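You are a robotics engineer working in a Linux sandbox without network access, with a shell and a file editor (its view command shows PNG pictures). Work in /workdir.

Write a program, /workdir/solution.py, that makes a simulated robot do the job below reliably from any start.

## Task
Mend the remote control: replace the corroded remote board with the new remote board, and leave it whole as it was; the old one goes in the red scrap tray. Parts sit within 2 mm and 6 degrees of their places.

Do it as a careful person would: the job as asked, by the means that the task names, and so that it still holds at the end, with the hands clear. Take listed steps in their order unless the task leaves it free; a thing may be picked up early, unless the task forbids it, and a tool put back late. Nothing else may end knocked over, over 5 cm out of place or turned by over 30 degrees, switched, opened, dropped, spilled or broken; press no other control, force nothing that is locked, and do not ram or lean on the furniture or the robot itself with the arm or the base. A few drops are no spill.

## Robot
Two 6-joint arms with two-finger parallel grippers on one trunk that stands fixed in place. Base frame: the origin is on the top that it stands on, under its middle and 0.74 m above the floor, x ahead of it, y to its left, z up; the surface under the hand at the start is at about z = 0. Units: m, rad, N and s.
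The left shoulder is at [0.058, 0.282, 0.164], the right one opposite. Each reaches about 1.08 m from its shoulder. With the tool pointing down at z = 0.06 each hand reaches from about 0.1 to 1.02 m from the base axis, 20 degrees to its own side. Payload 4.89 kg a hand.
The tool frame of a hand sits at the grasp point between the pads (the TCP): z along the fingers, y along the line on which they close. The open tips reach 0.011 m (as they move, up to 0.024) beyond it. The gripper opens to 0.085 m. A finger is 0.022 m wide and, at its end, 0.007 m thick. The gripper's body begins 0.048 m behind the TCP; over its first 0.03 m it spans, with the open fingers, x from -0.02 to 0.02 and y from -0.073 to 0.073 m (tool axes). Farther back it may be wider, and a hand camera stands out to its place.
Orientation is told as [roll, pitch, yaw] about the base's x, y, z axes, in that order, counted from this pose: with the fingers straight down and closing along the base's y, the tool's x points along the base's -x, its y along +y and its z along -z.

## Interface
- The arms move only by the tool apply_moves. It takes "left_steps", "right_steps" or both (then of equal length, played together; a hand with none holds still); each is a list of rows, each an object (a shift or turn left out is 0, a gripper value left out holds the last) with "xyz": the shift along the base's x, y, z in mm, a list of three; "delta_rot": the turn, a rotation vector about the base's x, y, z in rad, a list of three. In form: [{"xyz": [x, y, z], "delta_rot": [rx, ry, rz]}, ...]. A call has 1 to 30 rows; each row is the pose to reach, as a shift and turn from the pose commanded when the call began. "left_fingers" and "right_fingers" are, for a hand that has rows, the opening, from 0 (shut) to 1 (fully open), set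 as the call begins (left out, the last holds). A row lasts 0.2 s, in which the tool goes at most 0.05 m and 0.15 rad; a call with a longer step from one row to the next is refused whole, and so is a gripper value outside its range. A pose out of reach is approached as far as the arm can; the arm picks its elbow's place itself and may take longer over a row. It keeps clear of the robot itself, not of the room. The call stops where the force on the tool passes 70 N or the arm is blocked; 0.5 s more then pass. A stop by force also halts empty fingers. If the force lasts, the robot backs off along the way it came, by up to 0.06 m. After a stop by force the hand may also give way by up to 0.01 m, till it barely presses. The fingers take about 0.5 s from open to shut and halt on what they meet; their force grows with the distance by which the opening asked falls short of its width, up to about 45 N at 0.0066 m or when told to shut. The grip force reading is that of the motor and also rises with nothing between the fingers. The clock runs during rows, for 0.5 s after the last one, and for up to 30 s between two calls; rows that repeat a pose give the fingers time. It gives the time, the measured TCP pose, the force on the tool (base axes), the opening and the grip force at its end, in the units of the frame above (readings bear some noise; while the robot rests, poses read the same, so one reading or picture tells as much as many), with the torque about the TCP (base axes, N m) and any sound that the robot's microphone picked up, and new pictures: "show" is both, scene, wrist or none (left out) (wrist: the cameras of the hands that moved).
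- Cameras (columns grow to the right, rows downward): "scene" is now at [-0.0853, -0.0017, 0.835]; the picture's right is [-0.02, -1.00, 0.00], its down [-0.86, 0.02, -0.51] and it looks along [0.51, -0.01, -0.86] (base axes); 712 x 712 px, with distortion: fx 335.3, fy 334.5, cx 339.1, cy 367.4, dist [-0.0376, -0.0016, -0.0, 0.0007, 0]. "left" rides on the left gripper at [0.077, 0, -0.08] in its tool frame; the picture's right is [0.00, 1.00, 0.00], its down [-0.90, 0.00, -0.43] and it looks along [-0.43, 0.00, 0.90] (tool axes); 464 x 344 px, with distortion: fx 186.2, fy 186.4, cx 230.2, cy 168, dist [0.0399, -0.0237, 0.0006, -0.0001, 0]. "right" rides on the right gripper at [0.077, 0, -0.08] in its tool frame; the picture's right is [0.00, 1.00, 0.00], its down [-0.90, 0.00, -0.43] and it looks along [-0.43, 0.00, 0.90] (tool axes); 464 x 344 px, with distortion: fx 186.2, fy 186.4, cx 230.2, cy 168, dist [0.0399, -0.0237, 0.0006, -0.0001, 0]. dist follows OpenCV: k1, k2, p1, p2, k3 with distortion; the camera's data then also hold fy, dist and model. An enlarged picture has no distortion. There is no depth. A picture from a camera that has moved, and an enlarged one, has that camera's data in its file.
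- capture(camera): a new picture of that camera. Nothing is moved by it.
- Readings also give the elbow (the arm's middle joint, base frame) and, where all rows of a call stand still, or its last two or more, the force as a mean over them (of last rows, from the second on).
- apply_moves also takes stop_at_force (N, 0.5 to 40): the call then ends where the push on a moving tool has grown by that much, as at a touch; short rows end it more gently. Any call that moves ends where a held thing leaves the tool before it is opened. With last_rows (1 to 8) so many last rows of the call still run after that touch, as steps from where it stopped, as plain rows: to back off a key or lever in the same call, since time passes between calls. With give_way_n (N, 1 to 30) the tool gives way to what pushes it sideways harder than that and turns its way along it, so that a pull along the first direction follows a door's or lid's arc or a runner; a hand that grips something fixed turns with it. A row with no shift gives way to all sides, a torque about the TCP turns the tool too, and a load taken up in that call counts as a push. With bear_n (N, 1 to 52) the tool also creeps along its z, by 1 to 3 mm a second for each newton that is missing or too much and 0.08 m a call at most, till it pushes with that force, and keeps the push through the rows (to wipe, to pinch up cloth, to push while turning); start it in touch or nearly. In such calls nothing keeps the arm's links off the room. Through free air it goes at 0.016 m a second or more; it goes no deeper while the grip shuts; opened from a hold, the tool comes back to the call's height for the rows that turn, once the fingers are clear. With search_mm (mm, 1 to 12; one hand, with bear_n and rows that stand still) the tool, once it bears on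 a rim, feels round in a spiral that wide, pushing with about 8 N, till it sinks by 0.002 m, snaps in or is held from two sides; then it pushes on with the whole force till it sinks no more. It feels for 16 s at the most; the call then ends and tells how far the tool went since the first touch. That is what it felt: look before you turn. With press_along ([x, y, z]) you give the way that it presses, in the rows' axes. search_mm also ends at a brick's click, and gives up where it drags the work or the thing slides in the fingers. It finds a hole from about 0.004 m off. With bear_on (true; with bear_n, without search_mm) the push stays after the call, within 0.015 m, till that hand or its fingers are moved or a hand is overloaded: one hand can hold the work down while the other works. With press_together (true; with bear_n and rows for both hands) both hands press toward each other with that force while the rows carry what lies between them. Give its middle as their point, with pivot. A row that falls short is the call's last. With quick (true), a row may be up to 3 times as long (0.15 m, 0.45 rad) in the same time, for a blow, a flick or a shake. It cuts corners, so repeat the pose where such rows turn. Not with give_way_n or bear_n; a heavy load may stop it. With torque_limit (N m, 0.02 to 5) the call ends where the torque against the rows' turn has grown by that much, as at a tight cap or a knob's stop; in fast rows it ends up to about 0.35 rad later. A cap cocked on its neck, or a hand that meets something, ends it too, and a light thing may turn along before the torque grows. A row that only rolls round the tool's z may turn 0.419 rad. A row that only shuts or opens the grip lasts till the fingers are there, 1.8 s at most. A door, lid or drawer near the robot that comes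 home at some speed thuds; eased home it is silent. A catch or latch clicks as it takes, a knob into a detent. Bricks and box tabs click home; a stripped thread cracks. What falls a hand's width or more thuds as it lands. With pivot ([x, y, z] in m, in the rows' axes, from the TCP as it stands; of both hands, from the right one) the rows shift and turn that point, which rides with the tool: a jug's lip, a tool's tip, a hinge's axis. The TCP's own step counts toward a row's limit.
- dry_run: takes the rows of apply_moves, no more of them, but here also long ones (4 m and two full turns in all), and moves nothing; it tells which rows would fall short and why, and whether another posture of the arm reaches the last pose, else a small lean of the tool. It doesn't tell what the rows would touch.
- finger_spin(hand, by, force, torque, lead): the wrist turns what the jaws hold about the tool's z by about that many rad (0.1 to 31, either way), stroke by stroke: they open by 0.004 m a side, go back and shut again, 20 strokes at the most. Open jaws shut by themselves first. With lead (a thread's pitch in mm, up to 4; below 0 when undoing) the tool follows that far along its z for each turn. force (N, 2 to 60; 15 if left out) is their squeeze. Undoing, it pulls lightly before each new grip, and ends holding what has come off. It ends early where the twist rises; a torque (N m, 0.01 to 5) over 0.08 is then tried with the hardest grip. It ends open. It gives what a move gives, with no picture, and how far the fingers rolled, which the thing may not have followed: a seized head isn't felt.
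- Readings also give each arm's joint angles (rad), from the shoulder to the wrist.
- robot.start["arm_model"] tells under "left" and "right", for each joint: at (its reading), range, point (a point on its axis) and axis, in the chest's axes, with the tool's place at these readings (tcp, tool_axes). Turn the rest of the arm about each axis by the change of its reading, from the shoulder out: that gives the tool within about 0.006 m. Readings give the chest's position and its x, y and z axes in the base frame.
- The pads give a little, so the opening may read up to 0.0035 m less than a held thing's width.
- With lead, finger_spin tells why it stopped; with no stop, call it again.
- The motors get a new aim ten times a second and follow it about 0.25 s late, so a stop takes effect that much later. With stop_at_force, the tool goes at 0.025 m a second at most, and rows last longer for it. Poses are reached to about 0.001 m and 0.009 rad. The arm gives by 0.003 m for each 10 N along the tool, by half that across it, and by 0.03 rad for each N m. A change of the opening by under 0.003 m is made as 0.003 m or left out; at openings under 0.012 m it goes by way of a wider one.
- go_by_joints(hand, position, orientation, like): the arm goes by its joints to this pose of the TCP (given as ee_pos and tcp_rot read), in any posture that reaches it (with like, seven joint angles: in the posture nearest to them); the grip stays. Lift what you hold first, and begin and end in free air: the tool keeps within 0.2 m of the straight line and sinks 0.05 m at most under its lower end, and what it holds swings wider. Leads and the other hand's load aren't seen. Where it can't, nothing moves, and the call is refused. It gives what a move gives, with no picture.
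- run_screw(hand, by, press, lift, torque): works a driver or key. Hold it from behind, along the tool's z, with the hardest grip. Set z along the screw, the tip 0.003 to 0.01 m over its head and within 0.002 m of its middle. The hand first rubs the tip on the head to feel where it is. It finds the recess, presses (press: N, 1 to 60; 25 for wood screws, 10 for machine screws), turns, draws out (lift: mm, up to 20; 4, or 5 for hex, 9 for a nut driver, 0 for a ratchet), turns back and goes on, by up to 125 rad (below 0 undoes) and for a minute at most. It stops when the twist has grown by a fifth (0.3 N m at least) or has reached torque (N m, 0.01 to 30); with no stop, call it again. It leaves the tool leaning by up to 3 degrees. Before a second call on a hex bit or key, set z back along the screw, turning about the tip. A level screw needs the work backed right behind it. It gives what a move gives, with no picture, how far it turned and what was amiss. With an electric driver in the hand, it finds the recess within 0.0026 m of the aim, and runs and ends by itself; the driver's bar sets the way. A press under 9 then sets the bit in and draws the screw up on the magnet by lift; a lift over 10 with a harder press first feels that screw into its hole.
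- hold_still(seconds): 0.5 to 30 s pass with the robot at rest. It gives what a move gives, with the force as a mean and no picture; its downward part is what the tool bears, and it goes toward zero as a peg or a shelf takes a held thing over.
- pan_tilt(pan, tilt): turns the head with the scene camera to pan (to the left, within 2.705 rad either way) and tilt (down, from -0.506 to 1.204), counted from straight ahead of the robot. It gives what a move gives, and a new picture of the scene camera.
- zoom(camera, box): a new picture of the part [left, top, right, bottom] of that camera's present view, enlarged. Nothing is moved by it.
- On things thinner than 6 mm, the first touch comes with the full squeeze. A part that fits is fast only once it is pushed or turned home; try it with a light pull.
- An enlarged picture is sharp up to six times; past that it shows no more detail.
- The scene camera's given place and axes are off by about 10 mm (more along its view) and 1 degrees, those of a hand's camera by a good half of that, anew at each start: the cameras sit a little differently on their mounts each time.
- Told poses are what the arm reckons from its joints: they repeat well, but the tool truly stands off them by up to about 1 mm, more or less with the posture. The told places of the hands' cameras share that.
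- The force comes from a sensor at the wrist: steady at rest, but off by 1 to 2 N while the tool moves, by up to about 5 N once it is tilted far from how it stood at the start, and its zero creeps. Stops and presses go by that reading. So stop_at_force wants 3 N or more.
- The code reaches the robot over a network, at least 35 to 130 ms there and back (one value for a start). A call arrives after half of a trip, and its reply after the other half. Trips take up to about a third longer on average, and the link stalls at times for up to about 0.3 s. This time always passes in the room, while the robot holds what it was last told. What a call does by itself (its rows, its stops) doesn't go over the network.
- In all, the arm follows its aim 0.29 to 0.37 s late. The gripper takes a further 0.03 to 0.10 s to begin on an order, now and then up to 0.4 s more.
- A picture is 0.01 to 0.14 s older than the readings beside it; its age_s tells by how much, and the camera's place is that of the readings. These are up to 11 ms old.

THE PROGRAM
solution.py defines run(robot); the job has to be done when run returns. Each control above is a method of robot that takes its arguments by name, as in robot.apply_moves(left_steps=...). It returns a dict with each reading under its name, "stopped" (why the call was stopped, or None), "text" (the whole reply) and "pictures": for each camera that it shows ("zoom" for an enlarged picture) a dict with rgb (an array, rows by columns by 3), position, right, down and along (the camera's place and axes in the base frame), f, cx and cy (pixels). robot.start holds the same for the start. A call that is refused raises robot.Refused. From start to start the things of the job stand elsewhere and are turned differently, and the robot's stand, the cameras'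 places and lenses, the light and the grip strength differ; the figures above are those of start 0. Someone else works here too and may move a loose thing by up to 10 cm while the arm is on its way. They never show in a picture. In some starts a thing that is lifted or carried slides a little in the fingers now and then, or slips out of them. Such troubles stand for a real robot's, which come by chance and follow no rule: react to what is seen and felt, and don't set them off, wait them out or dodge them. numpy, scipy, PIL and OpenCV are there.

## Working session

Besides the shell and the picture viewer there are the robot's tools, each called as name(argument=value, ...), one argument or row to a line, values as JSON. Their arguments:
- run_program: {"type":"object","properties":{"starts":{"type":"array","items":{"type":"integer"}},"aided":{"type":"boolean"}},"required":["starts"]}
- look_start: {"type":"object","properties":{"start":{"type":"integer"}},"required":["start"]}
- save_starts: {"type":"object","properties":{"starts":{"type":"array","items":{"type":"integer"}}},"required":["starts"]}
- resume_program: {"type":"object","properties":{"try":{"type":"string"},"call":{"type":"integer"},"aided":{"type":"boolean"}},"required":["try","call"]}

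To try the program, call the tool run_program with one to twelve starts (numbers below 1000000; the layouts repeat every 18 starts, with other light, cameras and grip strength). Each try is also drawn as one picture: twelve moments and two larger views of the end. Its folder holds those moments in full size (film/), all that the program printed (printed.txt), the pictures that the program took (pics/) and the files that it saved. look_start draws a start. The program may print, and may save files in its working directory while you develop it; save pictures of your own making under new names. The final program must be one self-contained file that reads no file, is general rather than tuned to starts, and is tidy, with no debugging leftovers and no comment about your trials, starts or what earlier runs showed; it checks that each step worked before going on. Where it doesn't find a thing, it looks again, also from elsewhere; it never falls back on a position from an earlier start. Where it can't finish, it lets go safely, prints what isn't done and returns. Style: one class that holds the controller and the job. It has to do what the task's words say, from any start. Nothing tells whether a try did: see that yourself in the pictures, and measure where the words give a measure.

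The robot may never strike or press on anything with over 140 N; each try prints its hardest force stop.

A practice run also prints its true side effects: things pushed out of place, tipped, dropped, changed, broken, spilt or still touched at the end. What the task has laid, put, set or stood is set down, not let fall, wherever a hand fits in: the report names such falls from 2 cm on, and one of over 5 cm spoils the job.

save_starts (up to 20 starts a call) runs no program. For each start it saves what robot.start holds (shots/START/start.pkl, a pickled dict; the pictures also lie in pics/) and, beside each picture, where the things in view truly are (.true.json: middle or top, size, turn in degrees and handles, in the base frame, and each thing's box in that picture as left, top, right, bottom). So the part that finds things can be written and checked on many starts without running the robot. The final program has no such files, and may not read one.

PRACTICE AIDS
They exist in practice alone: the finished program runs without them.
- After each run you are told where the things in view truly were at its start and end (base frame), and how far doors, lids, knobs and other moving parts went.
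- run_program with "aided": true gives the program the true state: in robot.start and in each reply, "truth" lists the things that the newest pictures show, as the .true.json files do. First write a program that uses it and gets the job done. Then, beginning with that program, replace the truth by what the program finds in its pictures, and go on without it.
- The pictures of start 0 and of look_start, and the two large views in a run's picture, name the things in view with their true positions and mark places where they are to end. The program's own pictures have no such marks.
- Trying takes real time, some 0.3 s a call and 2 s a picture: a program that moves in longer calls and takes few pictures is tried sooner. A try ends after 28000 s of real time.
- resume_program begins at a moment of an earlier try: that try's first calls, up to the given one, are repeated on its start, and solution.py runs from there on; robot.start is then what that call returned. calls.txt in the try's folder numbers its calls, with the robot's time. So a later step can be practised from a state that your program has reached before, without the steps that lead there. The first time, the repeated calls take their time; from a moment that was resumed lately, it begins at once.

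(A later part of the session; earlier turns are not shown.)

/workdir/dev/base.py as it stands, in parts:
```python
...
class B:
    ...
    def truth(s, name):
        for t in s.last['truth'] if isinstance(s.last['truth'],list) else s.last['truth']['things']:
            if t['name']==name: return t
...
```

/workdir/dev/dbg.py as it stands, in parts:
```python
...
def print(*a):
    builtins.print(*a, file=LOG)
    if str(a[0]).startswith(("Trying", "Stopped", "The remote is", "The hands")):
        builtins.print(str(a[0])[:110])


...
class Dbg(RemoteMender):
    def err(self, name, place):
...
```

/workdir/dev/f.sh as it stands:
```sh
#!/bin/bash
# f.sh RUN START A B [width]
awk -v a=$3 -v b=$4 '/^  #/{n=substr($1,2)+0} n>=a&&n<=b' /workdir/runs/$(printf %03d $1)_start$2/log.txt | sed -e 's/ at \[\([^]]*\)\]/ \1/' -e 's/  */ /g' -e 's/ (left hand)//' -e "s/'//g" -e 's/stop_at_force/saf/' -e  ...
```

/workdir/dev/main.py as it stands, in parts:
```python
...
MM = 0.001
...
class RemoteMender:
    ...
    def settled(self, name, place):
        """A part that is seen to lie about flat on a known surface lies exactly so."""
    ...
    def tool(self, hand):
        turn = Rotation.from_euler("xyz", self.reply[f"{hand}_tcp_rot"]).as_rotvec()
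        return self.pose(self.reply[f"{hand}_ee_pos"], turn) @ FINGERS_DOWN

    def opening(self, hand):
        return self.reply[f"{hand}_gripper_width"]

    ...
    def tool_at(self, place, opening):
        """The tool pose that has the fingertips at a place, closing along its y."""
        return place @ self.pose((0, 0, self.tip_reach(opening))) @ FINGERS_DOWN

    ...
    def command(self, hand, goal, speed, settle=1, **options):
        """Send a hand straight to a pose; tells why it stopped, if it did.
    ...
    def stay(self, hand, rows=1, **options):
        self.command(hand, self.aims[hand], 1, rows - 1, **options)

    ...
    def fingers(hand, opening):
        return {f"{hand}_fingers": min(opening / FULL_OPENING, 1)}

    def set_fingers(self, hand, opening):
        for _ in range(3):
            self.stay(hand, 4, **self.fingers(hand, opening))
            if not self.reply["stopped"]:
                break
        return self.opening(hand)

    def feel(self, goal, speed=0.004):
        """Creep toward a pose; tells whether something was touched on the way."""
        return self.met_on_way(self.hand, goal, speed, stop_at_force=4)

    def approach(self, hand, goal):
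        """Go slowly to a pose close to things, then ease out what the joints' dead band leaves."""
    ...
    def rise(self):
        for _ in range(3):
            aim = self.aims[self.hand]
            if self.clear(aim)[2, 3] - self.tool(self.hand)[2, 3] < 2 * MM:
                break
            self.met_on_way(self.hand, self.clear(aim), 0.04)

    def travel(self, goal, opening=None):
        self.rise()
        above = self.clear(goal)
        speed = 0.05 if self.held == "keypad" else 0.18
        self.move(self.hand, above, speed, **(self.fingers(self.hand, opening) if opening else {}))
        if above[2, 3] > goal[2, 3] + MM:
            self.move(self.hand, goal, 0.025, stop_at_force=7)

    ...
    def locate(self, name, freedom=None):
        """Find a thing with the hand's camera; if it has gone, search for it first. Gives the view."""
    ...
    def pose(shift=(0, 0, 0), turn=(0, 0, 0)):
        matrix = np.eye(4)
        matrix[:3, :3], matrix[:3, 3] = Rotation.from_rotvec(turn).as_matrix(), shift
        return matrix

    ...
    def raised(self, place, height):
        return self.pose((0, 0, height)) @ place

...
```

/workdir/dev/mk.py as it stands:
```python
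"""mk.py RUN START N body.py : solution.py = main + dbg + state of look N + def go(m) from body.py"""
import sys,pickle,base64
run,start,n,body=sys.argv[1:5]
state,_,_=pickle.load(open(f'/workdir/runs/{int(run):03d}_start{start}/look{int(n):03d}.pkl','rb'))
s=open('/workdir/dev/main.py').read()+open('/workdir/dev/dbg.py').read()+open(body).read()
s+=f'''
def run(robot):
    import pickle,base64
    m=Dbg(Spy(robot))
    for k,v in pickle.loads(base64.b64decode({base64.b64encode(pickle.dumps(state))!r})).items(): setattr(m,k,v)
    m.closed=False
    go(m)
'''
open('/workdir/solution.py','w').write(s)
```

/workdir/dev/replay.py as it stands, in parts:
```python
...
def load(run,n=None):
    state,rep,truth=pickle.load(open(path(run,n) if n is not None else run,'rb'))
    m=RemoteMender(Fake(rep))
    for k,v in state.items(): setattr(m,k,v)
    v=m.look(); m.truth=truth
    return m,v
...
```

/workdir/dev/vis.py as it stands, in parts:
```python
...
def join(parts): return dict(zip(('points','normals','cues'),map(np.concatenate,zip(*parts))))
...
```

View /workdir/pics/s.png

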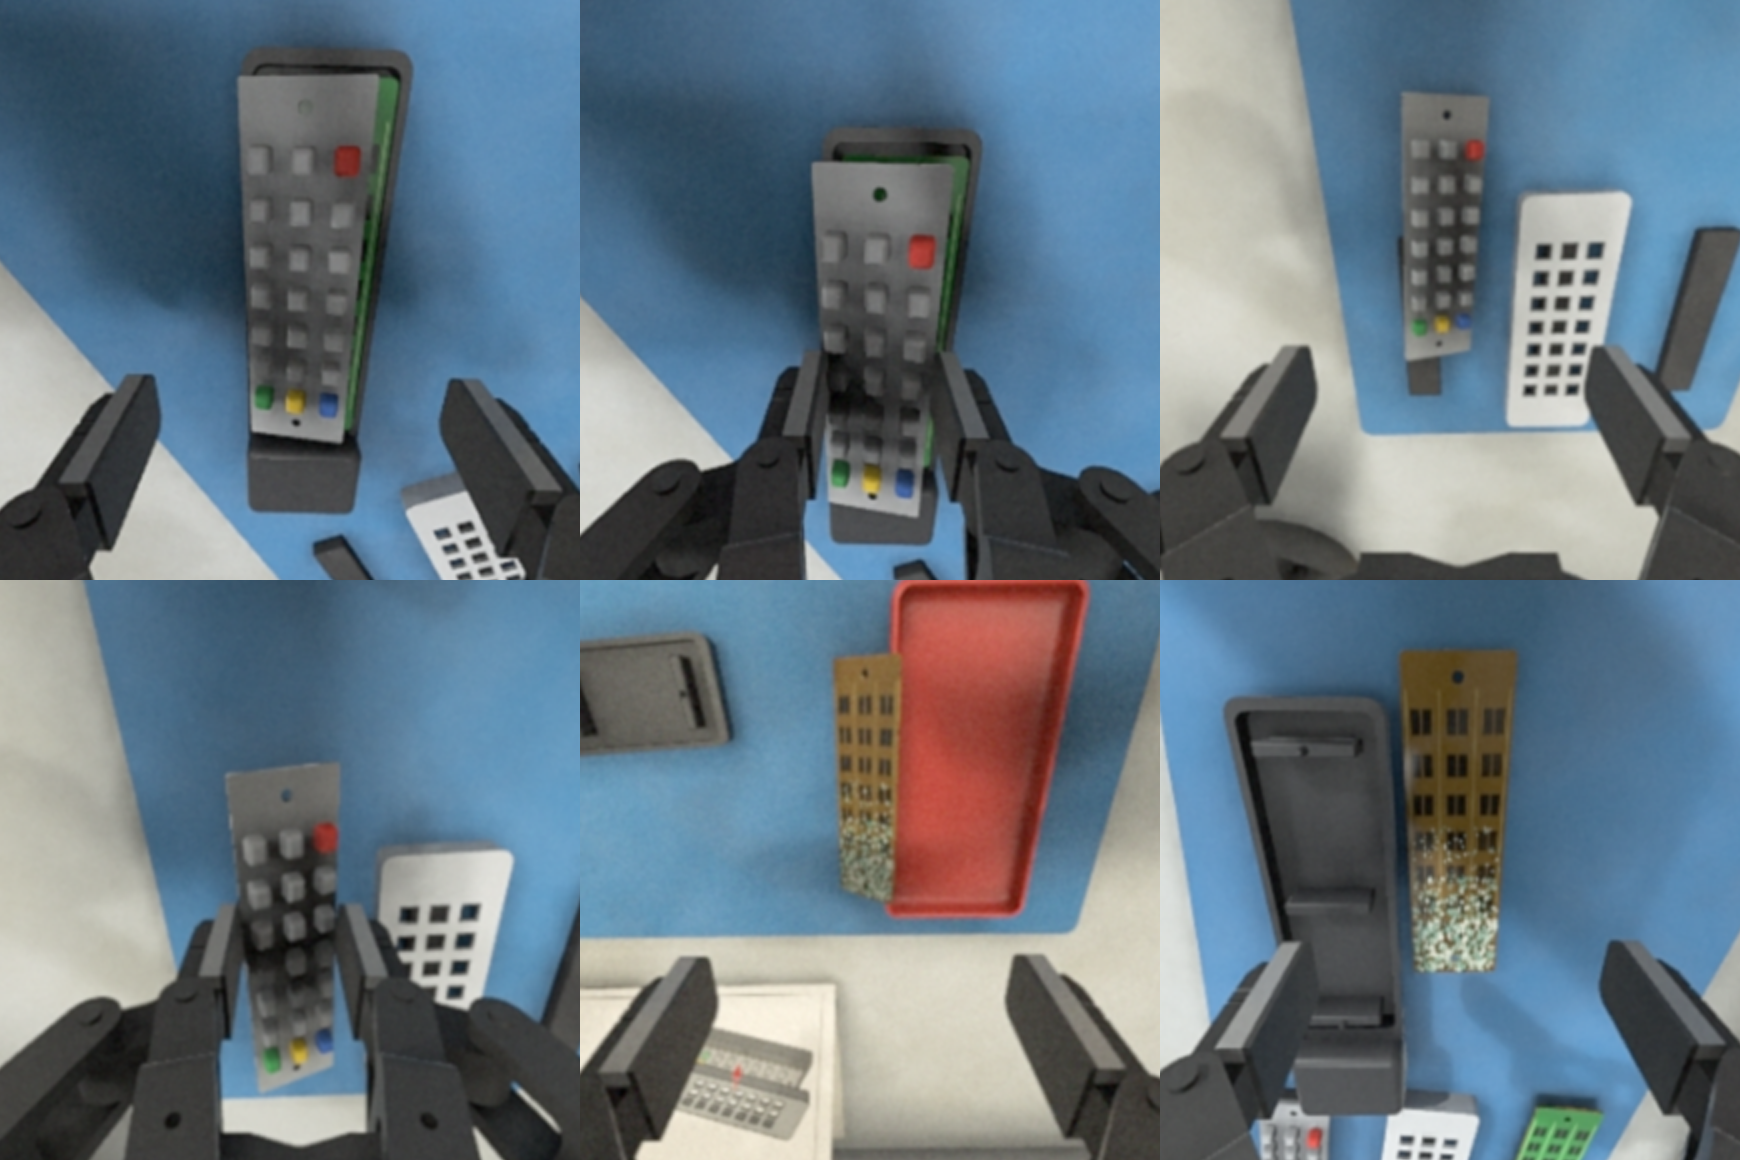

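View /workdir/runs/026_start16/film.png

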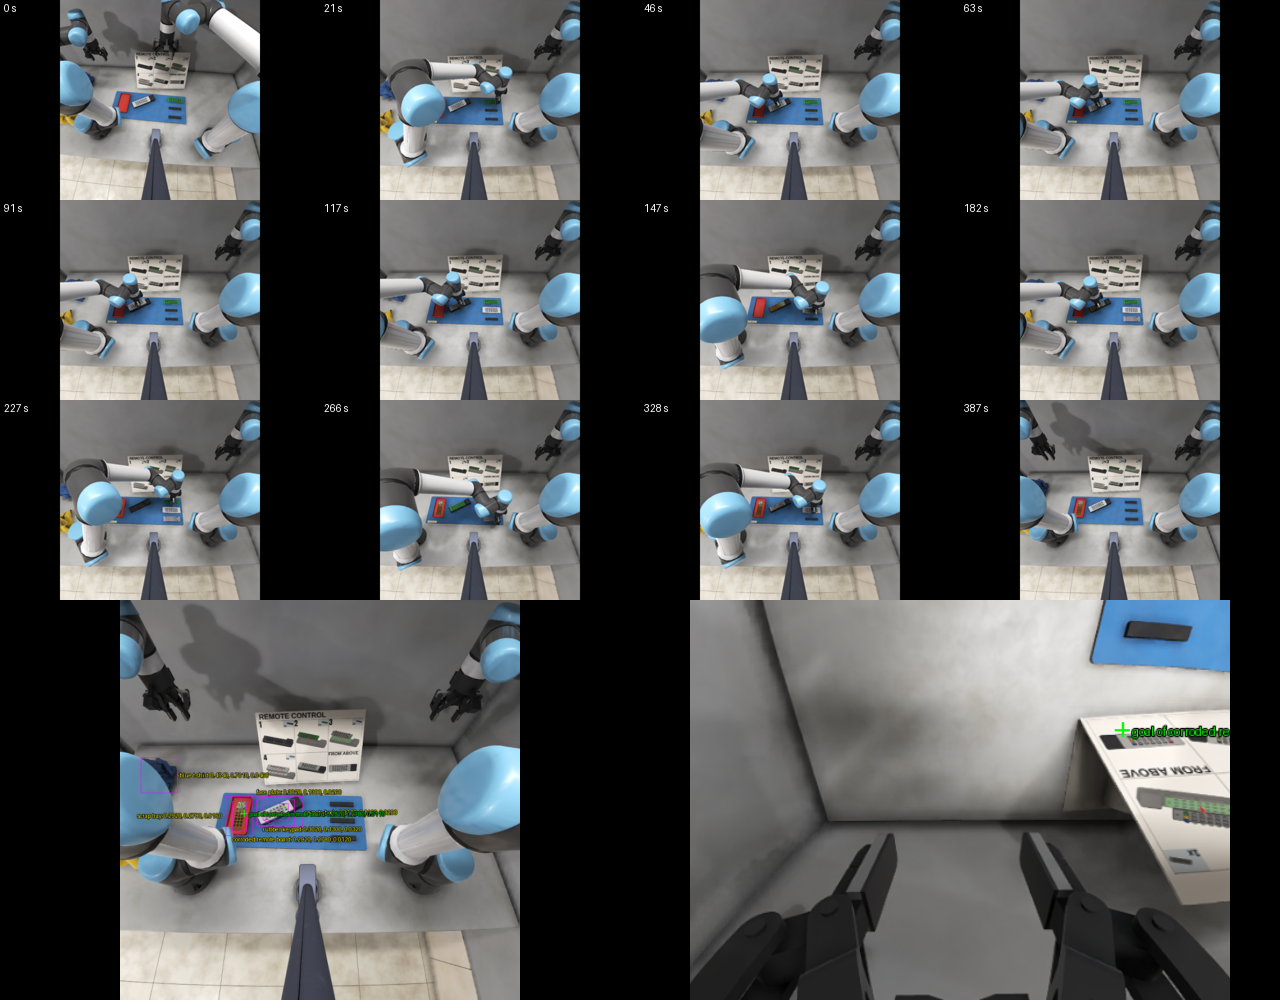

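```bash
cd /workdir; ls dev; cat dev/g2.py; cat dev/ev.py; for r in runs/0[12]*; do n=$(grep -c "RES" $r/log.txt $r/printed.txt 2>/dev/null | awk -F: '{s+=$2} END{print s}'); [ "$n" != "0" ] && echo $r $n; done
```

```text
base.py
dbg.py
e1.py
e2.py
e3.py
e4.py
e5.py
e6.py
e7.py
ev.py
f.sh
g1.py
g2.py
geo.pkl
geo.py
geo2.pkl
geo2.py
geo3.py
io_.py
lg.sh
main.py
main_v1.py
mk.py
rect.py
replay.py
sheet.py
t1.py
t2.py
t3.py
t_scene.py
vis.py

def go(m):
    name="old board"
    def tz():
        t=m.robot.truth["corroded remote board"]; return round(m.tool('left')[2,3]*1000-t["foot_top_z"][0]*1000,1), t['tilt']
    for sq,tips in ((0.034,-4),(0.0365,-4),(0.034,-3),(0.0365,-2),(0.034,-2),(0.0365,-1),(0.034,-1),(0.0365,0),(0.034,0),(0.0365,0),(0.034,0)):
        m.locate(name); place=m.settled(name,m.places[name])
        if place[2,3]<0.02: tips=0
        m.travel(m.tool_at(m.raised(place,0.014),0.038),0.045)
        m.approach('left',m.tool_at(m.raised(place,tips*MM),0.038))
        g=m.aims['left']
        out=[]
        def rec(): m.stay('left',show='wrist'); out.append((round(m.opening('left')*1000,1),m.reply['left_grip_force'],*tz()))
        m.stay('left',4,**m.fingers('left',sq)); rec()
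        m.command('left',m.raised(g,0.02),0.04); rec()
        for k in range(2):
            m.command('left',m.raised(g,0.02)@m.pose((0,-0.09,0),(0,0,-0.4)),0.18)
            m.command('left',m.raised(g,0.02),0.18); rec()
        print("RES",sq,tips,round(place[2,3]*1000,1),out)
        if m.opening('left')>0.037:
            m.approach('left',m.raised(g,0.005)); m.feel(m.raised(g,-0.001))
        m.set_fingers('left',0.045); m.rise()
"""evaluate shape variants on stored looks"""
from replay import *
import glob,re,sys
def cases(runs,name):
    for r in runs:
      for d in sorted(glob.glob(f'/workdir/runs/{r:03d}_start*')):
        n=0
        for l in open(d+'/log.txt'):
            mm=re.match(r'  #(\d+)',l)
            if mm: n=int(mm.group(1)); continue
            if re.match(r' (ACCEPT|REJECT|HOLD|NOHOLD) \[[^]]*\] '+name+' at',l) and glob.glob(f'{d}/look{n:03d}.pkl'):
                yield d,n,l
def truepose(m,name):
    t=m.truth.get(TN[name]); 
    if not t or t['tilt']>3: return None
    y=np.radians(t['yaw']); ref=m.yaw(m.places[name] if name in m.places else m.places['body'])
    y=ref+(y-ref+np.pi/4)%(np.pi/2)-np.pi/4
    return m.pose((*t['centre'][:2],t['foot_top_z'][0]),(0,0,y))@m.pose((-BODY_MIDDLE if name in('remote','body') else 0,0,0))
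def evaluate(runs,name,variants,freedom=LOOSE):
    res={k:[] for k in variants}; seen=set(); tags=[]
    for d,n,l in cases(runs,name):
        if (d,n) in seen: continue
        seen.add((d,n))
        m,v=load(f'{d}/look{n:03d}.pkl')
        if not m.calibrated: continue
        if m.held==name: v.boxes=v.boxes[:-1]
        g=truepose(m,name)
        if g is None: continue
        tags.append((d[-12:],n,m.held))
        for k,fn in variants.items():
            sh=fn(m)
            p,q=m.find(sh,g,v,(0.004,0.004),[0],freedom,count=1)[0]
            res[k].append((q,*err(m,name,p)))
    for k,r in res.items():
        r=np.array(r); e=r[:,1:].copy()
        for t in set(t[0] for t in tags):
            i=[j for j,x in enumerate(tags) if x[0]==t]; e[i,:2]-=np.median(e[i,:2],0); e[i,3]-=np.median(e[i,3])
        print(name,k,len(r),'q min/10/50',np.round(np.percentile(r[:,0],[0,10,50]),2),'rms',np.round(np.sqrt((e**2).mean(0)),2),'zmean',round(r[:,3].mean(),2),'max',np.round(abs(e).max(0),1),[tags[j] for j in np.argsort(r[:,0])[:2]])
def mk(samples):
    points, normals, cues, outer = map(np.array, zip(*samples))
    ends = np.abs(normals[:, 0]) > 0.3
    groups = [group for group in (outer & ends, outer & ~ends, ~outer) if group.any()]
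    return SimpleNamespace(points=points * MM, normals=normals, cues=cues, groups=groups)
if __name__=='__main__':
    c=RemoteMender.contour
    grid = [(14.5 * i, 12.5 * j) for i in range(-3, 4) for j in (-1, 0, 1)]
    pat=[s for centre in grid for s in c('hole',(8.7,8), [(11.9, 0)], (2, 2, 0), 0, centre, False)]
    top=mk(c("pale", (142.8, 50), [(11.9, 0)], (12, 40, 3), 5.6)+pat)
    top2=mk(c("pale", (142.8, 50), [(11.9, 0),(9,0)], (12, 40, 3), 5.6)+pat)
    evaluate([17,22],'face plate',{'old':lambda m:m.shapes['face plate'],'top':lambda m:top,'top2':lambda m:top2})
runs/023_start7 12
runs/024_start9 2
runs/025_start9 3
runs/027_start10 5
```

```bash
cd /workdir; grep -h RES runs/023_start7/log.txt runs/024_start9/log.txt runs/025_start9/log.txt runs/027_start10/log.txt | sed -e 's/np.float64//g' -e 's/[()]//g' | cut -c1-210; for r in 018 019 020 021; do echo $r; tail -25 runs/${r}_start1/solution.py | grep -v base64 | cut -c1-170 | head -22; done; python3 - <<'E'
import pickle,pprint
s,rep,t=pickle.load(open('/workdir/runs/026_start16/look068.pkl','rb'))
pprint.pprint(t,width=200,compact=True)
E
```

```text
RES 0.033 2.2 52.1 52.1 [0.0328, 1.3, [-0.4, 0.2, 2.8], 0.0328, 0.1, [-0.4, 0.4, 2.7]]
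RES 0.033 1.8 51.5 52.0 [0.0333, 1.3, [0.1, -0.4, 1.6], 0.0333, 0.7, [0.0, -0.4, 1.8]]
RES 0.033 1.4 50.9 51.7 [0.0341, 6.0, [-1.2, 0.0, 2.3], 0.0341, 5.9, [-0.8, 0.1, 2.5]]
RES 0.033 1.0 50.7 50.6 [0.0335, 0.4, [0.7, -0.7, 0.2], 0.0372, 14.0, [0.2, -0.5, 0.3]]
RES 0.033 0.6 50.5 50.6 [0.0333, 0.7, [0.5, -0.6, 0.6], 0.0333, 0.7, [0.7, -0.7, 0.9]]
RES 0.033 0.2 49.9 50.2 [0.032, 1.6, [0.2, -0.4, 0.8], 0.032, 1.7, [0.1, -0.5, 1.1]]
RES 0.033 -0.2 49.3 50.3 [0.0335, 2.1, [0.0, -0.4, 1.0], 0.0335, 1.7, [0.1, -0.2, 1.0]]
RES 0.033 -0.6 49.0 49.5 [0.0328, 0.0, [-0.3, -0.2, 0.9], 0.038, 15.9, [0.0, -0.2, 0.1]]
RES 0.033 0.6 50.0 50.3 [0.0335, 0.7, [0.3, -0.7, 1.0], 0.0335, 1.4, [0.3, -0.5, 1.2]]
RES 0.033 1.0 51.1 50.2 [0.0341, 1.0, [0.2, -0.5, 1.1], 0.0341, 0.7, [0.2, -0.4, 1.2]]
RES 0.033 1.4 50.1 50.7 [0.0335, 1.4, [0.1, -0.4, 0.0], 0.0335, 1.4, [0.1, -0.3, -0.3]]
RES 0.033 1.8 51.5 51.8 [0.032, 2.4, [-0.2, 0.1, 0.9], 0.032, 1.3, [0.1, -0.3, 0.9]]
RES 0.036 0.2 49.5 49.5 [0.0365, 0.2, 0.0365, 0.5, 0.036, 0.0, 0.036, 0.1, 0.036, 0.1, 0.036, 0.0] [ 7. 25.]
RES lost
RES 0.03 0.2 50.1 50.1 0.2 [37.7, 20.2, 37.7, 20.0, 37.7, 20.5, 37.7, 20.3, 37.7, 20.9, 37.7, 20.5] 44.0
RES 0.027 0.2 49.8 51.6 6.0 [31.7, 10.9, 31.7, 11.4, 31.7, 12.1, 31.7, 11.7, 31.7, 12.1, 31.7, 12.1] 41.0
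RES lost
RES 0.034 -4 25.6 [38.0, 18.5, 19.2, 0, 38.0, 18.2, 19.0, 0, 38.0, 18.1, 18.9, 0, 38.0, 18.4, 19.2, 0]
RES 0.0365 -4 25.6 [38.0, 38.0, 19.4, 0, 38.0, 37.1, 19.2, 0, 38.0, 37.4, 19.7, 0, 38.0, 16.7, 20.0, 0]
RES 0.034 -3 25.6 [38.0, 18.4, 20.2, 0, 38.0, 18.0, 19.8, 0, 38.0, 17.9, 20.2, 0, 38.0, 18.2, 20.1, 0]
RES 0.0365 -2 25.6 [38.0, 17.5, 21.4, 0, 38.0, 17.3, 21.0, 0, 38.0, 17.7, 21.5, 0, 38.0, 17.0, 21.0, 0]
RES 0.034 -2 25.6 [38.0, 18.5, 21.1, 0, 38.0, 18.7, 21.6, 0, 32.4, 0.1, 58.8, 0, 32.4, 0.0, 59.0, 0]
018
        print("=====", what)
        super().persist(what, step)
        if what.startswith("calib"):
            print(" MOUNT", np.round(self.vector(self.mount) * 1000, 1), "floor", round(self.floor * 1000, 2))
            for n, p in self.places.items():
                print("   ", self.err(n, p))


def run(robot):
    Dbg(Spy(robot)).mend()

def go(m):
    a=m.raised(m.level(m.places['body']),CARRY_HEIGHT); b=m.raised(m.level(m.places['rest 1']),CARRY_HEIGHT)
    try:
        for k in range(12):
            m.carry(b); m.carry(a); m.look()
    except InterruptedError as e:
        print("Stopped",e)

def run(robot):
    m=Dbg(Spy(robot))
    m.closed=False
019
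        super().persist(what, step)
        if what.startswith("calib"):
            print(" MOUNT", np.round(self.vector(self.mount) * 1000, 1), "floor", round(self.floor * 1000, 2))
            for n, p in self.places.items():
                print("   ", self.err(n, p))


def run(robot):
    Dbg(Spy(robot)).mend()

def go(m):
    a=m.raised(m.level(m.places['body']),CARRY_HEIGHT); b=m.raised(m.level(m.places['rest 1']),CARRY_HEIGHT)
    try:
        m.set_fingers('left',0.029); m.look()
        for k in range(8):
            m.carry(b); m.carry(a); m.look()
    except InterruptedError as e:
        print("Stopped",e)

def run(robot):
    m=Dbg(Spy(robot))
    m.closed=False
020
        if what.startswith("calib"):
            print(" MOUNT", np.round(self.vector(self.mount) * 1000, 1), "floor", round(self.floor * 1000, 2))
            for n, p in self.places.items():
                print("   ", self.err(n, p))


def run(robot):
    Dbg(Spy(robot)).mend()

def go(m):
    a=m.raised(m.level(m.places['body']),CARRY_HEIGHT); b=m.raised(m.level(m.places['rest 1']),CARRY_HEIGHT)
    try:
        for k in range(8):
            m.look()
        for k in range(1,9):
            m.move('left', m.pose(0.02*np.array([-0.3,-1,0]))@m.aims['left'], 0.02); m.look()
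    except InterruptedError as e:
        print("Stopped",e)

def run(robot):
    m=Dbg(Spy(robot))
    m.closed=False
021
    m.locate("keypad"); place=m.level(m.places["keypad"])
    for sq in (0.028,0.024,0.031,0.035):
      try:
        print("SQ",sq)
        m.travel(m.tool_at(m.raised(place,0.012),sq),0.047)
        m.approach('left',m.tool_at(m.raised(place,0.0006),sq))
        m.set_fingers('left',sq)
        m.feel(m.tool_at(m.raised(place,-0.003),sq),0.002)
        m.held,m.in_hand='keypad',inv(m.tool('left'))@place
        m.rise(); m.look()
        for k in range(3):
            m.carry(b); m.carry(a); m.look()
        m.carry(m.raised(place,0.012)); m.approach('left',m.tool_for(m.raised(place,0.0045))); m.feel(m.tool_for(m.raised(place,-0.002)))
        m.let_go()
      except InterruptedError as e:
        print("Stopped",e)
      m.locate('keypad'); place=m.level(m.places['keypad'])
      if place[2,3]<0.024: break

def run(robot):
    m=Dbg(Spy(robot))
    m.closed=False
{'blue t-shirt': {'centre': [0.454, 0.701, 0.046],
                  'corners': [[0.352, 0.606, 0.015], [0.549, 0.621, 0.005], [0.572, 0.747, 0.01], [0.368, 0.788, 0.067]],
                  'lies_open': 0.13,
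                  'name': 'blue t-shirt',
                  'neck': [0.475, 0.76, 0.079],
                  'own_corners': [[0.411, 0.603, 0.002], [0.43, 0.635, 0.001], [0.494, 0.605, 0.03], [0.479, 0.605, 0.004]],
                  'top_z': 0.141},
 'face plate': {'centre': [0.271, -0.142, 0.013], 'foot_top_z': [0.007, 0.019], 'name': 'face plate', 'size': [0.143, 0.05, 0.012], 'tilt': 0, 'yaw': -92.0},
 'job board': {'centre': [0.277, 0.068, 0.008], 'foot_top_z': [0.0, 0.015], 'name': 'job board', 'size': [0.6, 0.24, 0.015], 'tilt': 0, 'yaw': -92.0},
 'new remote board': {'centre': [0.346, -0.143, 0.016], 'foot_top_z': [0.015, 0.017], 'name': 'new remote board', 'size': [0.13, 0.038, 0.002], 'tilt': 0, 'yaw': -92.0},
 'red scrap tray': {'name': 'red scrap tray', 'size': [0.078, 0.162], 'top': [0.292, 0.278, 0.011], 'yaw': 88.0},
 'remote body': {'centre': [0.312, 0.115, 0.02], 'foot_top_z': [0.007, 0.033], 'name': 'remote body', 'size': [0.185, 0.05, 0.026], 'tilt': 0, 'yaw': -62.0},
 'remote control leaflet': {'centre': [0.556, -0.015, 0.133], 'foot_top_z': [0.0, 0.265], 'name': 'remote control leaflet', 'size': [0.42, 0.193, 0.265], 'tilt': 0, 'yaw': -87.0},
 'rubber keypad': {'centre': [0.303, 0.132, 0.032], 'foot_top_z': [0.027, 0.036], 'name': 'rubber keypad', 'size': [0.13, 0.038, 0.01], 'tilt': 0, 'yaw': -62.0},
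 'scrap tray': {'centre': [0.292, 0.278, 0.016], 'foot_top_z': [0.007, 0.025], 'name': 'scrap tray', 'size': [0.085, 0.17, 0.018], 'tilt': 0, 'yaw': -92.0}}
```

```bash
cd /workdir; cat > dev/g3.py <<'E'

def go(m):
    name="keypad"
    def tz():
        t=m.robot.truth["rubber keypad"]; return round(m.tool('left')[2,3]*1000-t["foot_top_z"][0]*1000,1), t['tilt']
    for sq,tips,along in ((0.028,3.5,7.25),(0.028,3.5,0),(0.026,4,7.25),(0.029,3.2,7.25),(0.028,4.5,-7.25),(0.024,3.5,7.25),(0.028,3.5,7.25),(0.028,3.5,3)):
        m.locate(name); place=m.settled(name,m.places[name])
        print("RES place",np.round(place[:3,3]*1000,1),m.err(name,m.places[name]))
        if place[2,3]<0.02: break
        m.travel(m.tool_at(place@m.pose((along*MM,0,0.016)),0.0314),0.040)
        m.approach('left',m.tool_at(place@m.pose((along*MM,0,tips*MM)),0.0314))
        g=m.aims['left']
        out=[]
        def rec(): m.stay('left',show='wrist'); out.append((round(m.opening('left')*1000,1),m.reply['left_grip_force'],m.reply['left_force'][2],*tz()))
        m.stay('left',4,**m.fingers('left',sq)); rec()
        m.command('left',m.raised(g,0.02),0.04); rec()
        for k in range(2):
            m.command('left',m.raised(g,0.02)@m.pose((0,-0.09,0),(0,0,-0.4)),0.18)
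            m.command('left',m.raised(g,0.02),0.18); rec()
        print("RES",sq,tips,along,out)
        if m.opening('left')>sq+0.0005:
            m.approach('left',m.raised(g,0.005)); m.feel(m.raised(g,-0.002))
        m.set_fingers('left',0.040); m.rise()
E
python3 dev/mk.py 26 16 68 dev/g3.py
```

```text
(no output)
```

resume_program(
  try="026_start16",
  call=68,
  aided=true,
)

```text
start 16: the program ran to its end; ended at 336 s after 163 calls; force stops 0; side effects: none; picture: runs/028_start16/film.png
truly, at the start (base frame, m): remote body middle [0.313, 0.115, 0.02], turned -62.0 degrees; new remote board middle [0.346, -0.143, 0.016], turned -92.0 degrees; rubber keypad middle [0.304, 0.133, 0.032], turned -62.0 degrees; face plate middle [0.304, 0.133, 0.026], turned -62.0 degrees; red scrap tray top [0.292, 0.278, 0.011], turned 88.0 degrees; remote control leaflet middle [0.556, -0.015, 0.133], turned -87.0 degrees; blue t-shirt middle [0.454, 0.701, 0.046], its own corners (two of the hem, then the upper outer ends) [[0.411, 0.603, 0.002], [0.43, 0.635, 0.001], [0.494, 0.605, 0.03], [0.479, 0.605, 0.004]], the middle of its top edge [0.475, 0.76, 0.079], 13% lying open; scrap tray middle [0.292, 0.278, 0.016], turned -92.0 degrees; job board middle [0.277, 0.068, 0.008], turned -92.0 degrees
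truly, at the end (base frame, m): remote body middle [0.31, 0.114, 0.02], turned -62.0 degrees; new remote board middle [0.346, -0.143, 0.016], turned -92.0 degrees; rubber keypad middle [0.301, 0.131, 0.032], turned -62.0 degrees; face plate middle [0.271, -0.142, 0.013], turned -92.0 degrees; corroded remote board middle [0.301, 0.132, 0.026], turned -62.0 degrees; red scrap tray top [0.292, 0.278, 0.011], turned 88.0 degrees; job board middle [0.277, 0.068, 0.008], turned -92.0 degrees; scrap tray middle [0.292, 0.278, 0.016], turned -92.0 degrees; remote control leaflet middle [0.556, -0.015, 0.133], turned -87.0 degrees
```

```bash
cd /workdir; grep -h RES runs/028_start16/log.txt | sed -e 's/np.float64//g' -e 's/keypad at.*|//' | cut -c1-210; grep -c "left the tool" runs/028_start16/log.txt
```

```text
RES place [302.6 131.9  26.4]  ERR xy [-0.4 -0.1] z -0.8 yaw -0.1 (tilt 0, age 0)
RES 0.028 3.5 7.25 [(28.8, 1.1, 0.1, (27.0), 0), (28.0, 0.1, -0.2, (46.4), 0), (28.0, 0.1, 0.3, (46.0), 0), (28.0, 0.1, 0.3, (46.3), 0)]
RES place [302.3 131.2  26.4]  ERR xy [-0.7 -0.8] z -0.4 yaw -0.1 (tilt 0, age 0)
RES 0.028 3.5 0 [(28.4, 1.8, -0.1, (26.9), 0), (27.6, 0.1, -0.3, (45.5), 0), (27.6, 0.1, 0.4, (46.5), 0), (27.6, 0.0, 0.1, (45.8), 0)]
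RES place [301.4 130.7  26.4]  ERR xy [-0.6 -0.3] z -0.8 yaw -0.1 (tilt 0, age 0)
RES 0.026 4 7.25 [(26.4, 1.9, 2.1, (28.3), 0), (26.4, 2.0, -0.3, (27.9), 0), (26.4, 2.2, -0.8, (28.6), 0), (26.4, 1.6, -0.7, (28.4), 0)]
RES place [301.  131.4  26.4]  ERR xy [-0.  -0.6] z -0.8 yaw 0.0 (tilt 0, age 0)
RES 0.029 3.2 7.25 [(29.2, 1.1, -0.1, (27.4), 0), (28.8, 0.0, 0.0, (45.9), 0), (28.8, 0.1, 0.1, (45.3), 0), (28.8, 0.1, 0.4, (46.1), 0)]
RES place [301.  130.8  26.4]  ERR xy [-0.  -0.2] z -0.8 yaw -0.1 (tilt 0, age 0)
RES 0.028 4.5 -7.25 [(28.8, 1.7, 0.9, (28.2), 0), (27.6, 0.1, 0.0, (47.2), 0), (27.6, 0.1, 0.1, (46.8), 0), (27.6, 0.1, 0.3, (47.1), 0)]
RES place [300.3 131.1  26.4]  ERR xy [-0.7  0.1] z -0.7 yaw -0.1 (tilt 0, age 0)
RES 0.024 3.5 7.25 [(23.6, 3.6, 2.6, (27.9), 0), (23.6, 3.5, -0.6, (27.7), 0), (23.6, 3.3, -0.1, (27.6), 0), (23.6, 3.3, 0.4, (27.6), 0)]
RES place [300.4 130.6  26.4]  ERR xy [-0.6 -0.4] z -0.8 yaw 0.1 (tilt 0, age 0)
RES 0.028 3.5 7.25 [(28.4, 1.1, 0.2, (27.6), 0), (28.0, 0.0, 0.0, (45.9), 0), (28.0, 0.0, 0.4, (46.3), 0), (28.0, 0.1, 0.0, (46.1), 0)]
RES place [300.3 130.2  26.4]  ERR xy [-0.7 -0.8] z -0.5 yaw 0.2 (tilt 0, age 0)
RES 0.028 3.5 3 [(28.4, 1.1, 2.0, (27.5), 0), (28.4, 1.5, -0.7, (30.3), 0), (27.6, 0.1, -0.2, (45.9), 0), (27.6, 0.2, 0.1, (46.0), 0)]
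1
```

```bash
cd /workdir; sed -i 's/for sq,tips,along in .*/for sq,tips,along in ((0.024,3.5,7.25),(0.022,4,7.25),(0.020,4,7.25),(0.024,4.5,-7.25),(0.022,4,0),(0.018,4,7.25),(0.024,3,7.25),(0.022,5,7.25),(0.022,3.5,-7.25),(0.024,4,4)):/' dev/g3.py; python3 dev/mk.py 26 16 68 dev/g3.py
```

```text
(no output)
```

resume_program(
  try="026_start16",
  call=68,
  aided=true,
)

```text
start 16: the program ran to its end; ended at 186 s after 48 calls; force stops 0; side effects: none; picture: runs/029_start16/film.png
truly, at the start (base frame, m): remote body middle [0.313, 0.115, 0.02], turned -62.0 degrees; new remote board middle [0.346, -0.143, 0.016], turned -92.0 degrees; rubber keypad middle [0.304, 0.133, 0.032], turned -62.0 degrees; face plate middle [0.304, 0.133, 0.026], turned -62.0 degrees; red scrap tray top [0.292, 0.278, 0.011], turned 88.0 degrees; remote control leaflet middle [0.556, -0.015, 0.133], turned -87.0 degrees; blue t-shirt middle [0.454, 0.701, 0.046], its own corners (two of the hem, then the upper outer ends) [[0.411, 0.603, 0.002], [0.43, 0.635, 0.001], [0.494, 0.605, 0.03], [0.479, 0.605, 0.004]], the middle of its top edge [0.475, 0.76, 0.079], 13% lying open; scrap tray middle [0.292, 0.278, 0.016], turned -92.0 degrees; job board middle [0.277, 0.068, 0.008], turned -92.0 degrees
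truly, at the end (base frame, m): remote body middle [0.312, 0.114, 0.02], turned -62.0 degrees; new remote board middle [0.346, -0.143, 0.016], turned -92.0 degrees; rubber keypad middle [0.241, 0.099, 0.012], turned -47.0 degrees; face plate middle [0.271, -0.142, 0.013], turned -92.0 degrees; corroded remote board middle [0.303, 0.132, 0.026], turned -62.0 degrees; red scrap tray top [0.292, 0.278, 0.011], turned 88.0 degrees; job board middle [0.277, 0.068, 0.008], turned -92.0 degrees; scrap tray middle [0.292, 0.278, 0.016], turned -92.0 degrees; remote control leaflet middle [0.556, -0.015, 0.133], turned -87.0 degrees
```

```bash
cd /workdir; grep -h RES runs/029_start16/log.txt | sed -e 's/np.float64//g' -e 's/keypad at.*|//' | cut -c1-210; grep -c "left the tool" runs/029_start16/log.txt; ls runs/029_start16/pics | head -40
```

```text
RES place [302.7 131.8  26.4]  ERR xy [-0.3 -0.2] z -0.8 yaw -0.1 (tilt 0, age 0)
RES 0.024 3.5 7.25 [(25.2, 2.7, 2.6, (28.2), 0), (24.8, 1.7, 0.0, (28.1), 0), (24.8, 2.8, 0.0, (27.8), 0), (24.8, 2.5, 0.1, (27.9), 0)]
RES place [302.4 131.8  26.4]  ERR xy [-0.6 -0.2] z -0.8 yaw -0.2 (tilt 0, age 0)
RES 0.022 4 7.25 [(23.2, 4.1, 4.0, (29.1), 0), (23.2, 4.1, -0.7, (29.0), 0), (21.6, 0.1, 0.5, (66.6), 0), (21.6, 0.2, -0.2, (66.2), 0)]
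RES place [241.   98.6   6.4]  ERR xy [-0.  -0.4] z -0.6 yaw -0.5 (tilt 0, age 0)
1
088_left.json
088_left.png
092_left.json
092_left.png
099_left.json
099_left.png
102_left.json
102_left.png
105_left.json
105_left.png
109_left.json
109_left.png
118_left.json
118_left.png
125_left.json
125_left.png
128_left.json
128_left.png
131_left.json
131_left.png
134_left.json
134_left.png
140_left.json
140_left.png
144_left.json
144_left.png
```

```bash
cd /workdir; dev/f.sh 29 16 16 50 190 | grep -v RES; python3 - <<'E'
import cv2,numpy as np
ims=[cv2.resize(cv2.imread(f'/workdir/runs/029_start16/pics/{n}_left.png')[40:320,120:350],None,fx=2,fy=2,interpolation=cv2.INTER_CUBIC) for n in ('099','102','125','128')]
cv2.imwrite('/workdir/pics/s.png',np.hstack(ims))
E
```

```text
 #16 140s l n5 [0.2269 0.0834 0.0731] [0.001 0.002 -0.682] F[0.1 -0.1 0.1] w0.0248 g2.7 
 #17 142s l n5 [0.3062 0.1252 0.0729] [0.002 -0.002 -1.084] F[0.5 -0.2 0.0] w0.0248 g2.9 
 #18 143s l n1 [0.306 0.1252 0.0729] [0.003 -0.002 -1.082] F[0.6 0.2 0.1] w0.0248 g2.5 {show: wrist} 
 #19 144s l n6 [0.3067 0.1254 0.0586] [0.003 -0.002 -1.082] F[0.5 -0.2 -0.2] w0.0248 g3.0 {saf: 7} 
 #20 146s l n2 [0.3057 0.1252 0.0585] [0.003 -0.002 -1.082] F[0.6 -0.5 0.3] w0.0248 g2.6 
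 #21 148s l n10 [0.3057 0.1256 0.0538] [0.003 -0.002 -1.082] F[1.1 0.1 0.0] w0.0248 g2.7 {saf: 4} [row 9: F
 #22 150s l n4 [0.3057 0.1256 0.0538] [0.003 -0.002 -1.082] F[1.0 -0.1 -0.1] w0.04 g0.1 {left_fingers: 0.469} 
 #23 151s l n5 [0.3057 0.1256 0.0792] [0.003 -0.002 -1.082] F[0.6 -0.1 -0.3] w0.04 g0.0 
 #24 152s l n2 [0.3118 0.1145 0.0791] [0.003 -0.002 -1.082] F[0.4 -0.4 0.1] w0.0852 g0.1 {left_fingers: 1.0} 
 #25 154s l n4 [0.3122 0.1144 0.0694] [0.003 -0.002 -1.082] F[0.1 -0.5 0.0] w0.0852 g0.0 {saf: 7} 
 #26 155s l n1 [0.3122 0.1144 0.0694] [0.003 -0.002 -1.082] F[0.3 -0.6 0.1] w0.0852 g0.1 {show: wrist} 
 ACCEPT [1.0 0.24 0.2] keypad 302.4 131.8 26.2 yaw -62.2 tilt 0.4 | ERR xy [-0.6 -0.2] z -0.8 yaw -0.2 (tilt 0)
 #27 156s l n3 [0.3123 0.1144 0.0791] [0.003 -0.002 -1.082] F[0.2 -0.2 -0.3] w0.0852 g0.1 
 #28 158s l n2 [0.3058 0.1254 0.0792] [0.003 -0.002 -1.082] F[0.8 -0.6 -0.1] w0.0396 g0.1 {left_fingers: 0.469} 
 #29 159s l n4 [0.3061 0.1252 0.0659] [0.003 -0.002 -1.082] F[0.4 -0.8 1.0] w0.0396 g0.1 {saf: 7} 
 #30 161s l n5 [0.3058 0.1251 0.0536] [0.003 -0.002 -1.082] F[0.5 0.0 0.0] w0.0396 g0.1 {saf: 7} 
 #31 163s l n4 [0.306 0.125 0.0551] [0.005 -0.002 -1.082] F[0.6 0.5 4.0] w0.0232 g4.3 {left_fingers: 0.258} 
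 #32 164s l n1 [0.306 0.125 0.0551] [0.005 -0.002 -1.082] F[0.5 0.4 4.0] w0.0232 g4.1 {show: wrist} 
 #33 165s l n4 [0.3052 0.1257 0.0722] [-0.002 0.002 -1.091] F[0.8 0.1 -0.8] w0.0232 g3.6 
 #34 166s l n1 [0.3051 0.1258 0.072] [-0.003 0.002 -1.091] F[0.5 0.2 -0.7] w0.0232 g4.1 {show: wrist} 
 #35 167s l n5 [0.2268 0.0841 0.0737] [0.0 0.002 -0.686] F[0.3 -0.3 -0.1] w0.0216 g0.1 [row 5: the held thing left the tool
 #36 169s l n5 [0.3057 0.1254 0.0737] [0.002 -0.001 -1.087] F[-0.2 -0.7 0.4] w0.0216 g0.0 
 #37 170s l n1 [0.3054 0.1253 0.0736] [0.002 -0.001 -1.086] F[-0.4 -0.6 0.5] w0.0216 g0.1 {show: wrist} 
 #38 172s l n5 [0.226 0.0835 0.0734] [-0.002 -0.004 -0.686] F[1.2 -0.4 -0.2] w0.0216 g0.0 
 #39 173s l n5 [0.3055 0.1255 0.0733] [-0.002 -0.002 -1.086] F[0.2 -0.9 -0.3] w0.0216 g0.0 
 #40 174s l n1 [0.3053 0.1255 0.0732] [0.0 -0.002 -1.086] F[0.3 -0.9 -0.2] w0.0216 g0.2 {show: wrist} 
 #41 176s l n4 [0.3053 0.1256 0.0739] [0.0 -0.002 -1.086] F[0.2 -0.7 -0.4] w0.0396 g0.1 {left_fingers: 0.469} 
 #42 177s l n2 [0.3052 0.1256 0.0789] [0.0 -0.002 -1.086] F[0.5 -0.6 -0.4] w0.0396 g0.0 
 #43 179s l n2 [0.3111 0.1141 0.0792] [0.0 0.0 -1.086] F[0.2 -0.5 0.0] w0.0852 g0.0 {left_fingers: 1.0} 
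 #44 180s l n4 [0.3114 0.1138 0.0693] [0.0 0.0 -1.086] F[0.9 -0.6 -0.1] w0.0852 g0.1 {saf: 7} 
 #45 181s l n1 [0.3114 0.1138 0.0693] [0.0 0.0 -1.086] F[0.8 -0.6 -0.2] w0.0852 g0.1 {show: wrist} 
 REJECT [0.42 0.3 0.28] keypad 302. 131.4 23.8 yaw -62.4 tilt 0.3 | ERR xy [61. 32.4] z 16.8 yaw -15.4 (tilt 0)
 REJECT [0.27 0.22 0.22] keypad 295.2 137.6 1.9 yaw -62.0 tilt 0.2 | ERR xy [54.2 38.6] z -5.1 yaw -15.0 (tilt 0)
 REJECT [0.42 0.42 0.3] keypad 302.4 130.8 23.5 yaw -62.3 tilt 0.4 | ERR xy [61.4 31.8] z 16.5 yaw -15.3 (tilt 0)
 REJECT [0.42 0.3 0.28] keypad 302. 131.4 23.8 yaw -62.4 tilt 0.3 | ERR xy [61. 32.4] z 16.8 yaw -15.4 (tilt 0)
 REJECT [0.33 0.28 0.19] keypad 296.2 138.3 35.3 yaw -62.1 tilt 2.4 | ERR xy [55.2 39.3] z 28.3 yaw -15.1 (tilt 0)
 ACCEPT [0.86 0.25 0.2 0.19] keypad 239.8 97.8 5.6 yaw -47.1 tilt 1.5 | ERR xy [-1.2 -1.2] z -1.4 yaw -0.1 (tilt 0)
 #46 184s l n3 [0.3111 0.1139 0.0793] [0.0 0.0 -1.086] F[0.4 -0.5 0.1] w0.0852 g0.0 
 #47 185s l n4 [0.253 0.0837 0.0893] [0.0 0.005 -0.826] F[0.3 0.1 -0.1] w0.0852 g0.2 {left_fingers: 1.0} 
 #48 186s l n1 [0.2532 0.0838 0.0892] [0.0 0.005 -0.827] F[0.0 0.2 -0.1] w0.0852 g0.0 {show: wrist} 
 ACCEPT [0.93 0.21 0.19] keypad 241. 98.6 6.4 yaw -47.5 tilt 0.2 | ERR xy [-0. -0.4] z -0.6 yaw -0.5 (tilt 0)
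```

View /workdir/pics/s.png

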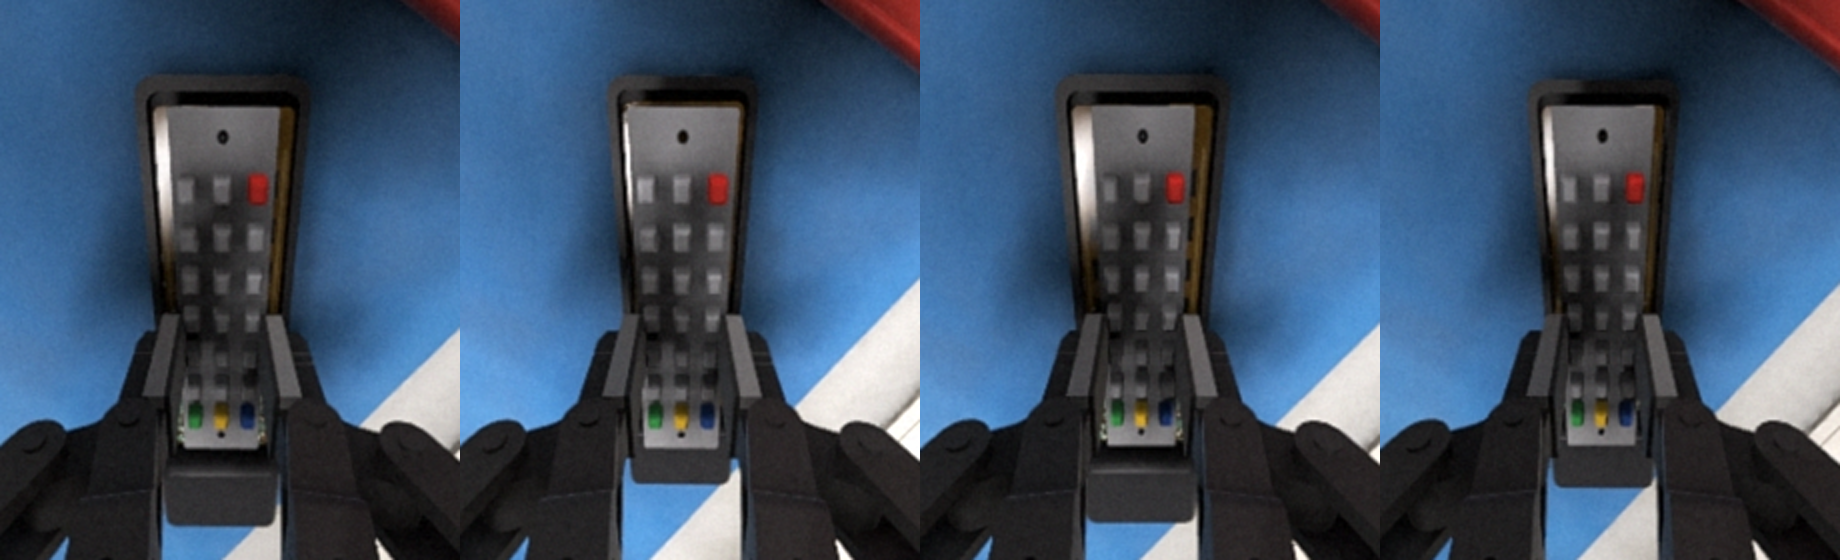

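```bash
cd /workdir; cat > dev/g4.py <<'E'

def go(m):
    name="keypad"
    def cycle(sq,tips,along,speed,lift=0.008,reps=2):
        m.locate(name); place=m.settled(name,m.places[name])
        w0=0.0314 if tips>2 else 0.038
        m.travel(m.tool_at(place@m.pose((along*MM,0,0.016)),w0),w0+0.008)
        m.approach('left',m.tool_at(place@m.pose((along*MM,0,tips*MM)),w0))
        g=m.aims['left']; rel=inv(g)@place
        out=[]
        def rec():
            m.stay('left'); a=m.reply['left_grip_force']; m.stay('left'); out.append(f"{m.opening('left')*1000:.1f}/{max(a,m.reply['left_grip_force'])}")
            return max(a,m.reply['left_grip_force'])>0.4
        m.stay('left',4,**m.fingers('left',sq)); rec()
        m.command('left',m.raised(g,lift),0.04); ok=rec()
        A=m.pose((0.205,0.02,m.floor+lift),(0,0,-np.pi/2))@inv(rel); B=m.pose((0.205,0.14,m.floor+lift),(0,0,-np.pi/2+0.15))@inv(rel)
        if place[2,3]>0.02: A=m.raised(A,0.02); B=m.raised(B,0.02)
        for goal in [A,B]*reps:
            if not ok: break
            m.command('left',goal,speed); ok=rec()
        m.places[name]=m.tool('left')@rel
        if ok:
            dz=m.floor-m.places[name][2,3]
            m.command('left',m.raised(m.aims['left'],dz+0.004),0.03); m.feel(m.raised(m.aims['left'],-0.007))
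        m.places[name][2,3]=m.floor
        print("RES",sq,tips,along,speed,"OK  " if ok else "LOST",' '.join(out))
        m.set_fingers('left',w0+0.008); m.rise()
    cycle(0.024,4,7.25,0.05,0.022,1)
    for rep in range(4):
        for sq,tips,along in VARIANTS:
            cycle(sq,tips,along,(0.06,0.18)[rep%2])
VARIANTS=((0.025,4,7.25),(0.023,4,7.25),(0.019,4,7.25),(0.012,4,7.25),(0.033,0,0),(0.031,0,0))
E
python3 dev/mk.py 26 16 68 dev/g4.py
```

```text
(no output)
```

resume_program(
  try="026_start16",
  call=68,
  aided=true,
)

```text
start 16: the program ran to its end; ended at 1098 s after 715 calls; force stops 1, the hardest at 70 N; side effects: none; picture: runs/030_start16/film.png
truly, at the start (base frame, m): remote body middle [0.313, 0.115, 0.02], turned -62.0 degrees; new remote board middle [0.346, -0.143, 0.016], turned -92.0 degrees; rubber keypad middle [0.304, 0.133, 0.032], turned -62.0 degrees; face plate middle [0.304, 0.133, 0.026], turned -62.0 degrees; red scrap tray top [0.292, 0.278, 0.011], turned 88.0 degrees; remote control leaflet middle [0.556, -0.015, 0.133], turned -87.0 degrees; blue t-shirt middle [0.454, 0.701, 0.046], its own corners (two of the hem, then the upper outer ends) [[0.411, 0.603, 0.002], [0.43, 0.635, 0.001], [0.494, 0.605, 0.03], [0.479, 0.605, 0.004]], the middle of its top edge [0.475, 0.76, 0.079], 13% lying open; scrap tray middle [0.292, 0.278, 0.016], turned -92.0 degrees; job board middle [0.277, 0.068, 0.008], turned -92.0 degrees
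truly, at the end (base frame, m): remote body middle [0.313, 0.115, 0.02], turned -62.0 degrees; new remote board middle [0.346, -0.144, 0.016], turned -92.0 degrees; rubber keypad middle [0.212, 0.09, 0.012], turned -82.0 degrees; face plate middle [0.271, -0.142, 0.013], turned -92.0 degrees; corroded remote board middle [0.303, 0.132, 0.026], turned -62.0 degrees; job board middle [0.277, 0.068, 0.008], turned -92.0 degrees; scrap tray middle [0.292, 0.278, 0.016], turned -92.0 degrees; remote control leaflet middle [0.556, -0.015, 0.133], turned -87.0 degrees
```

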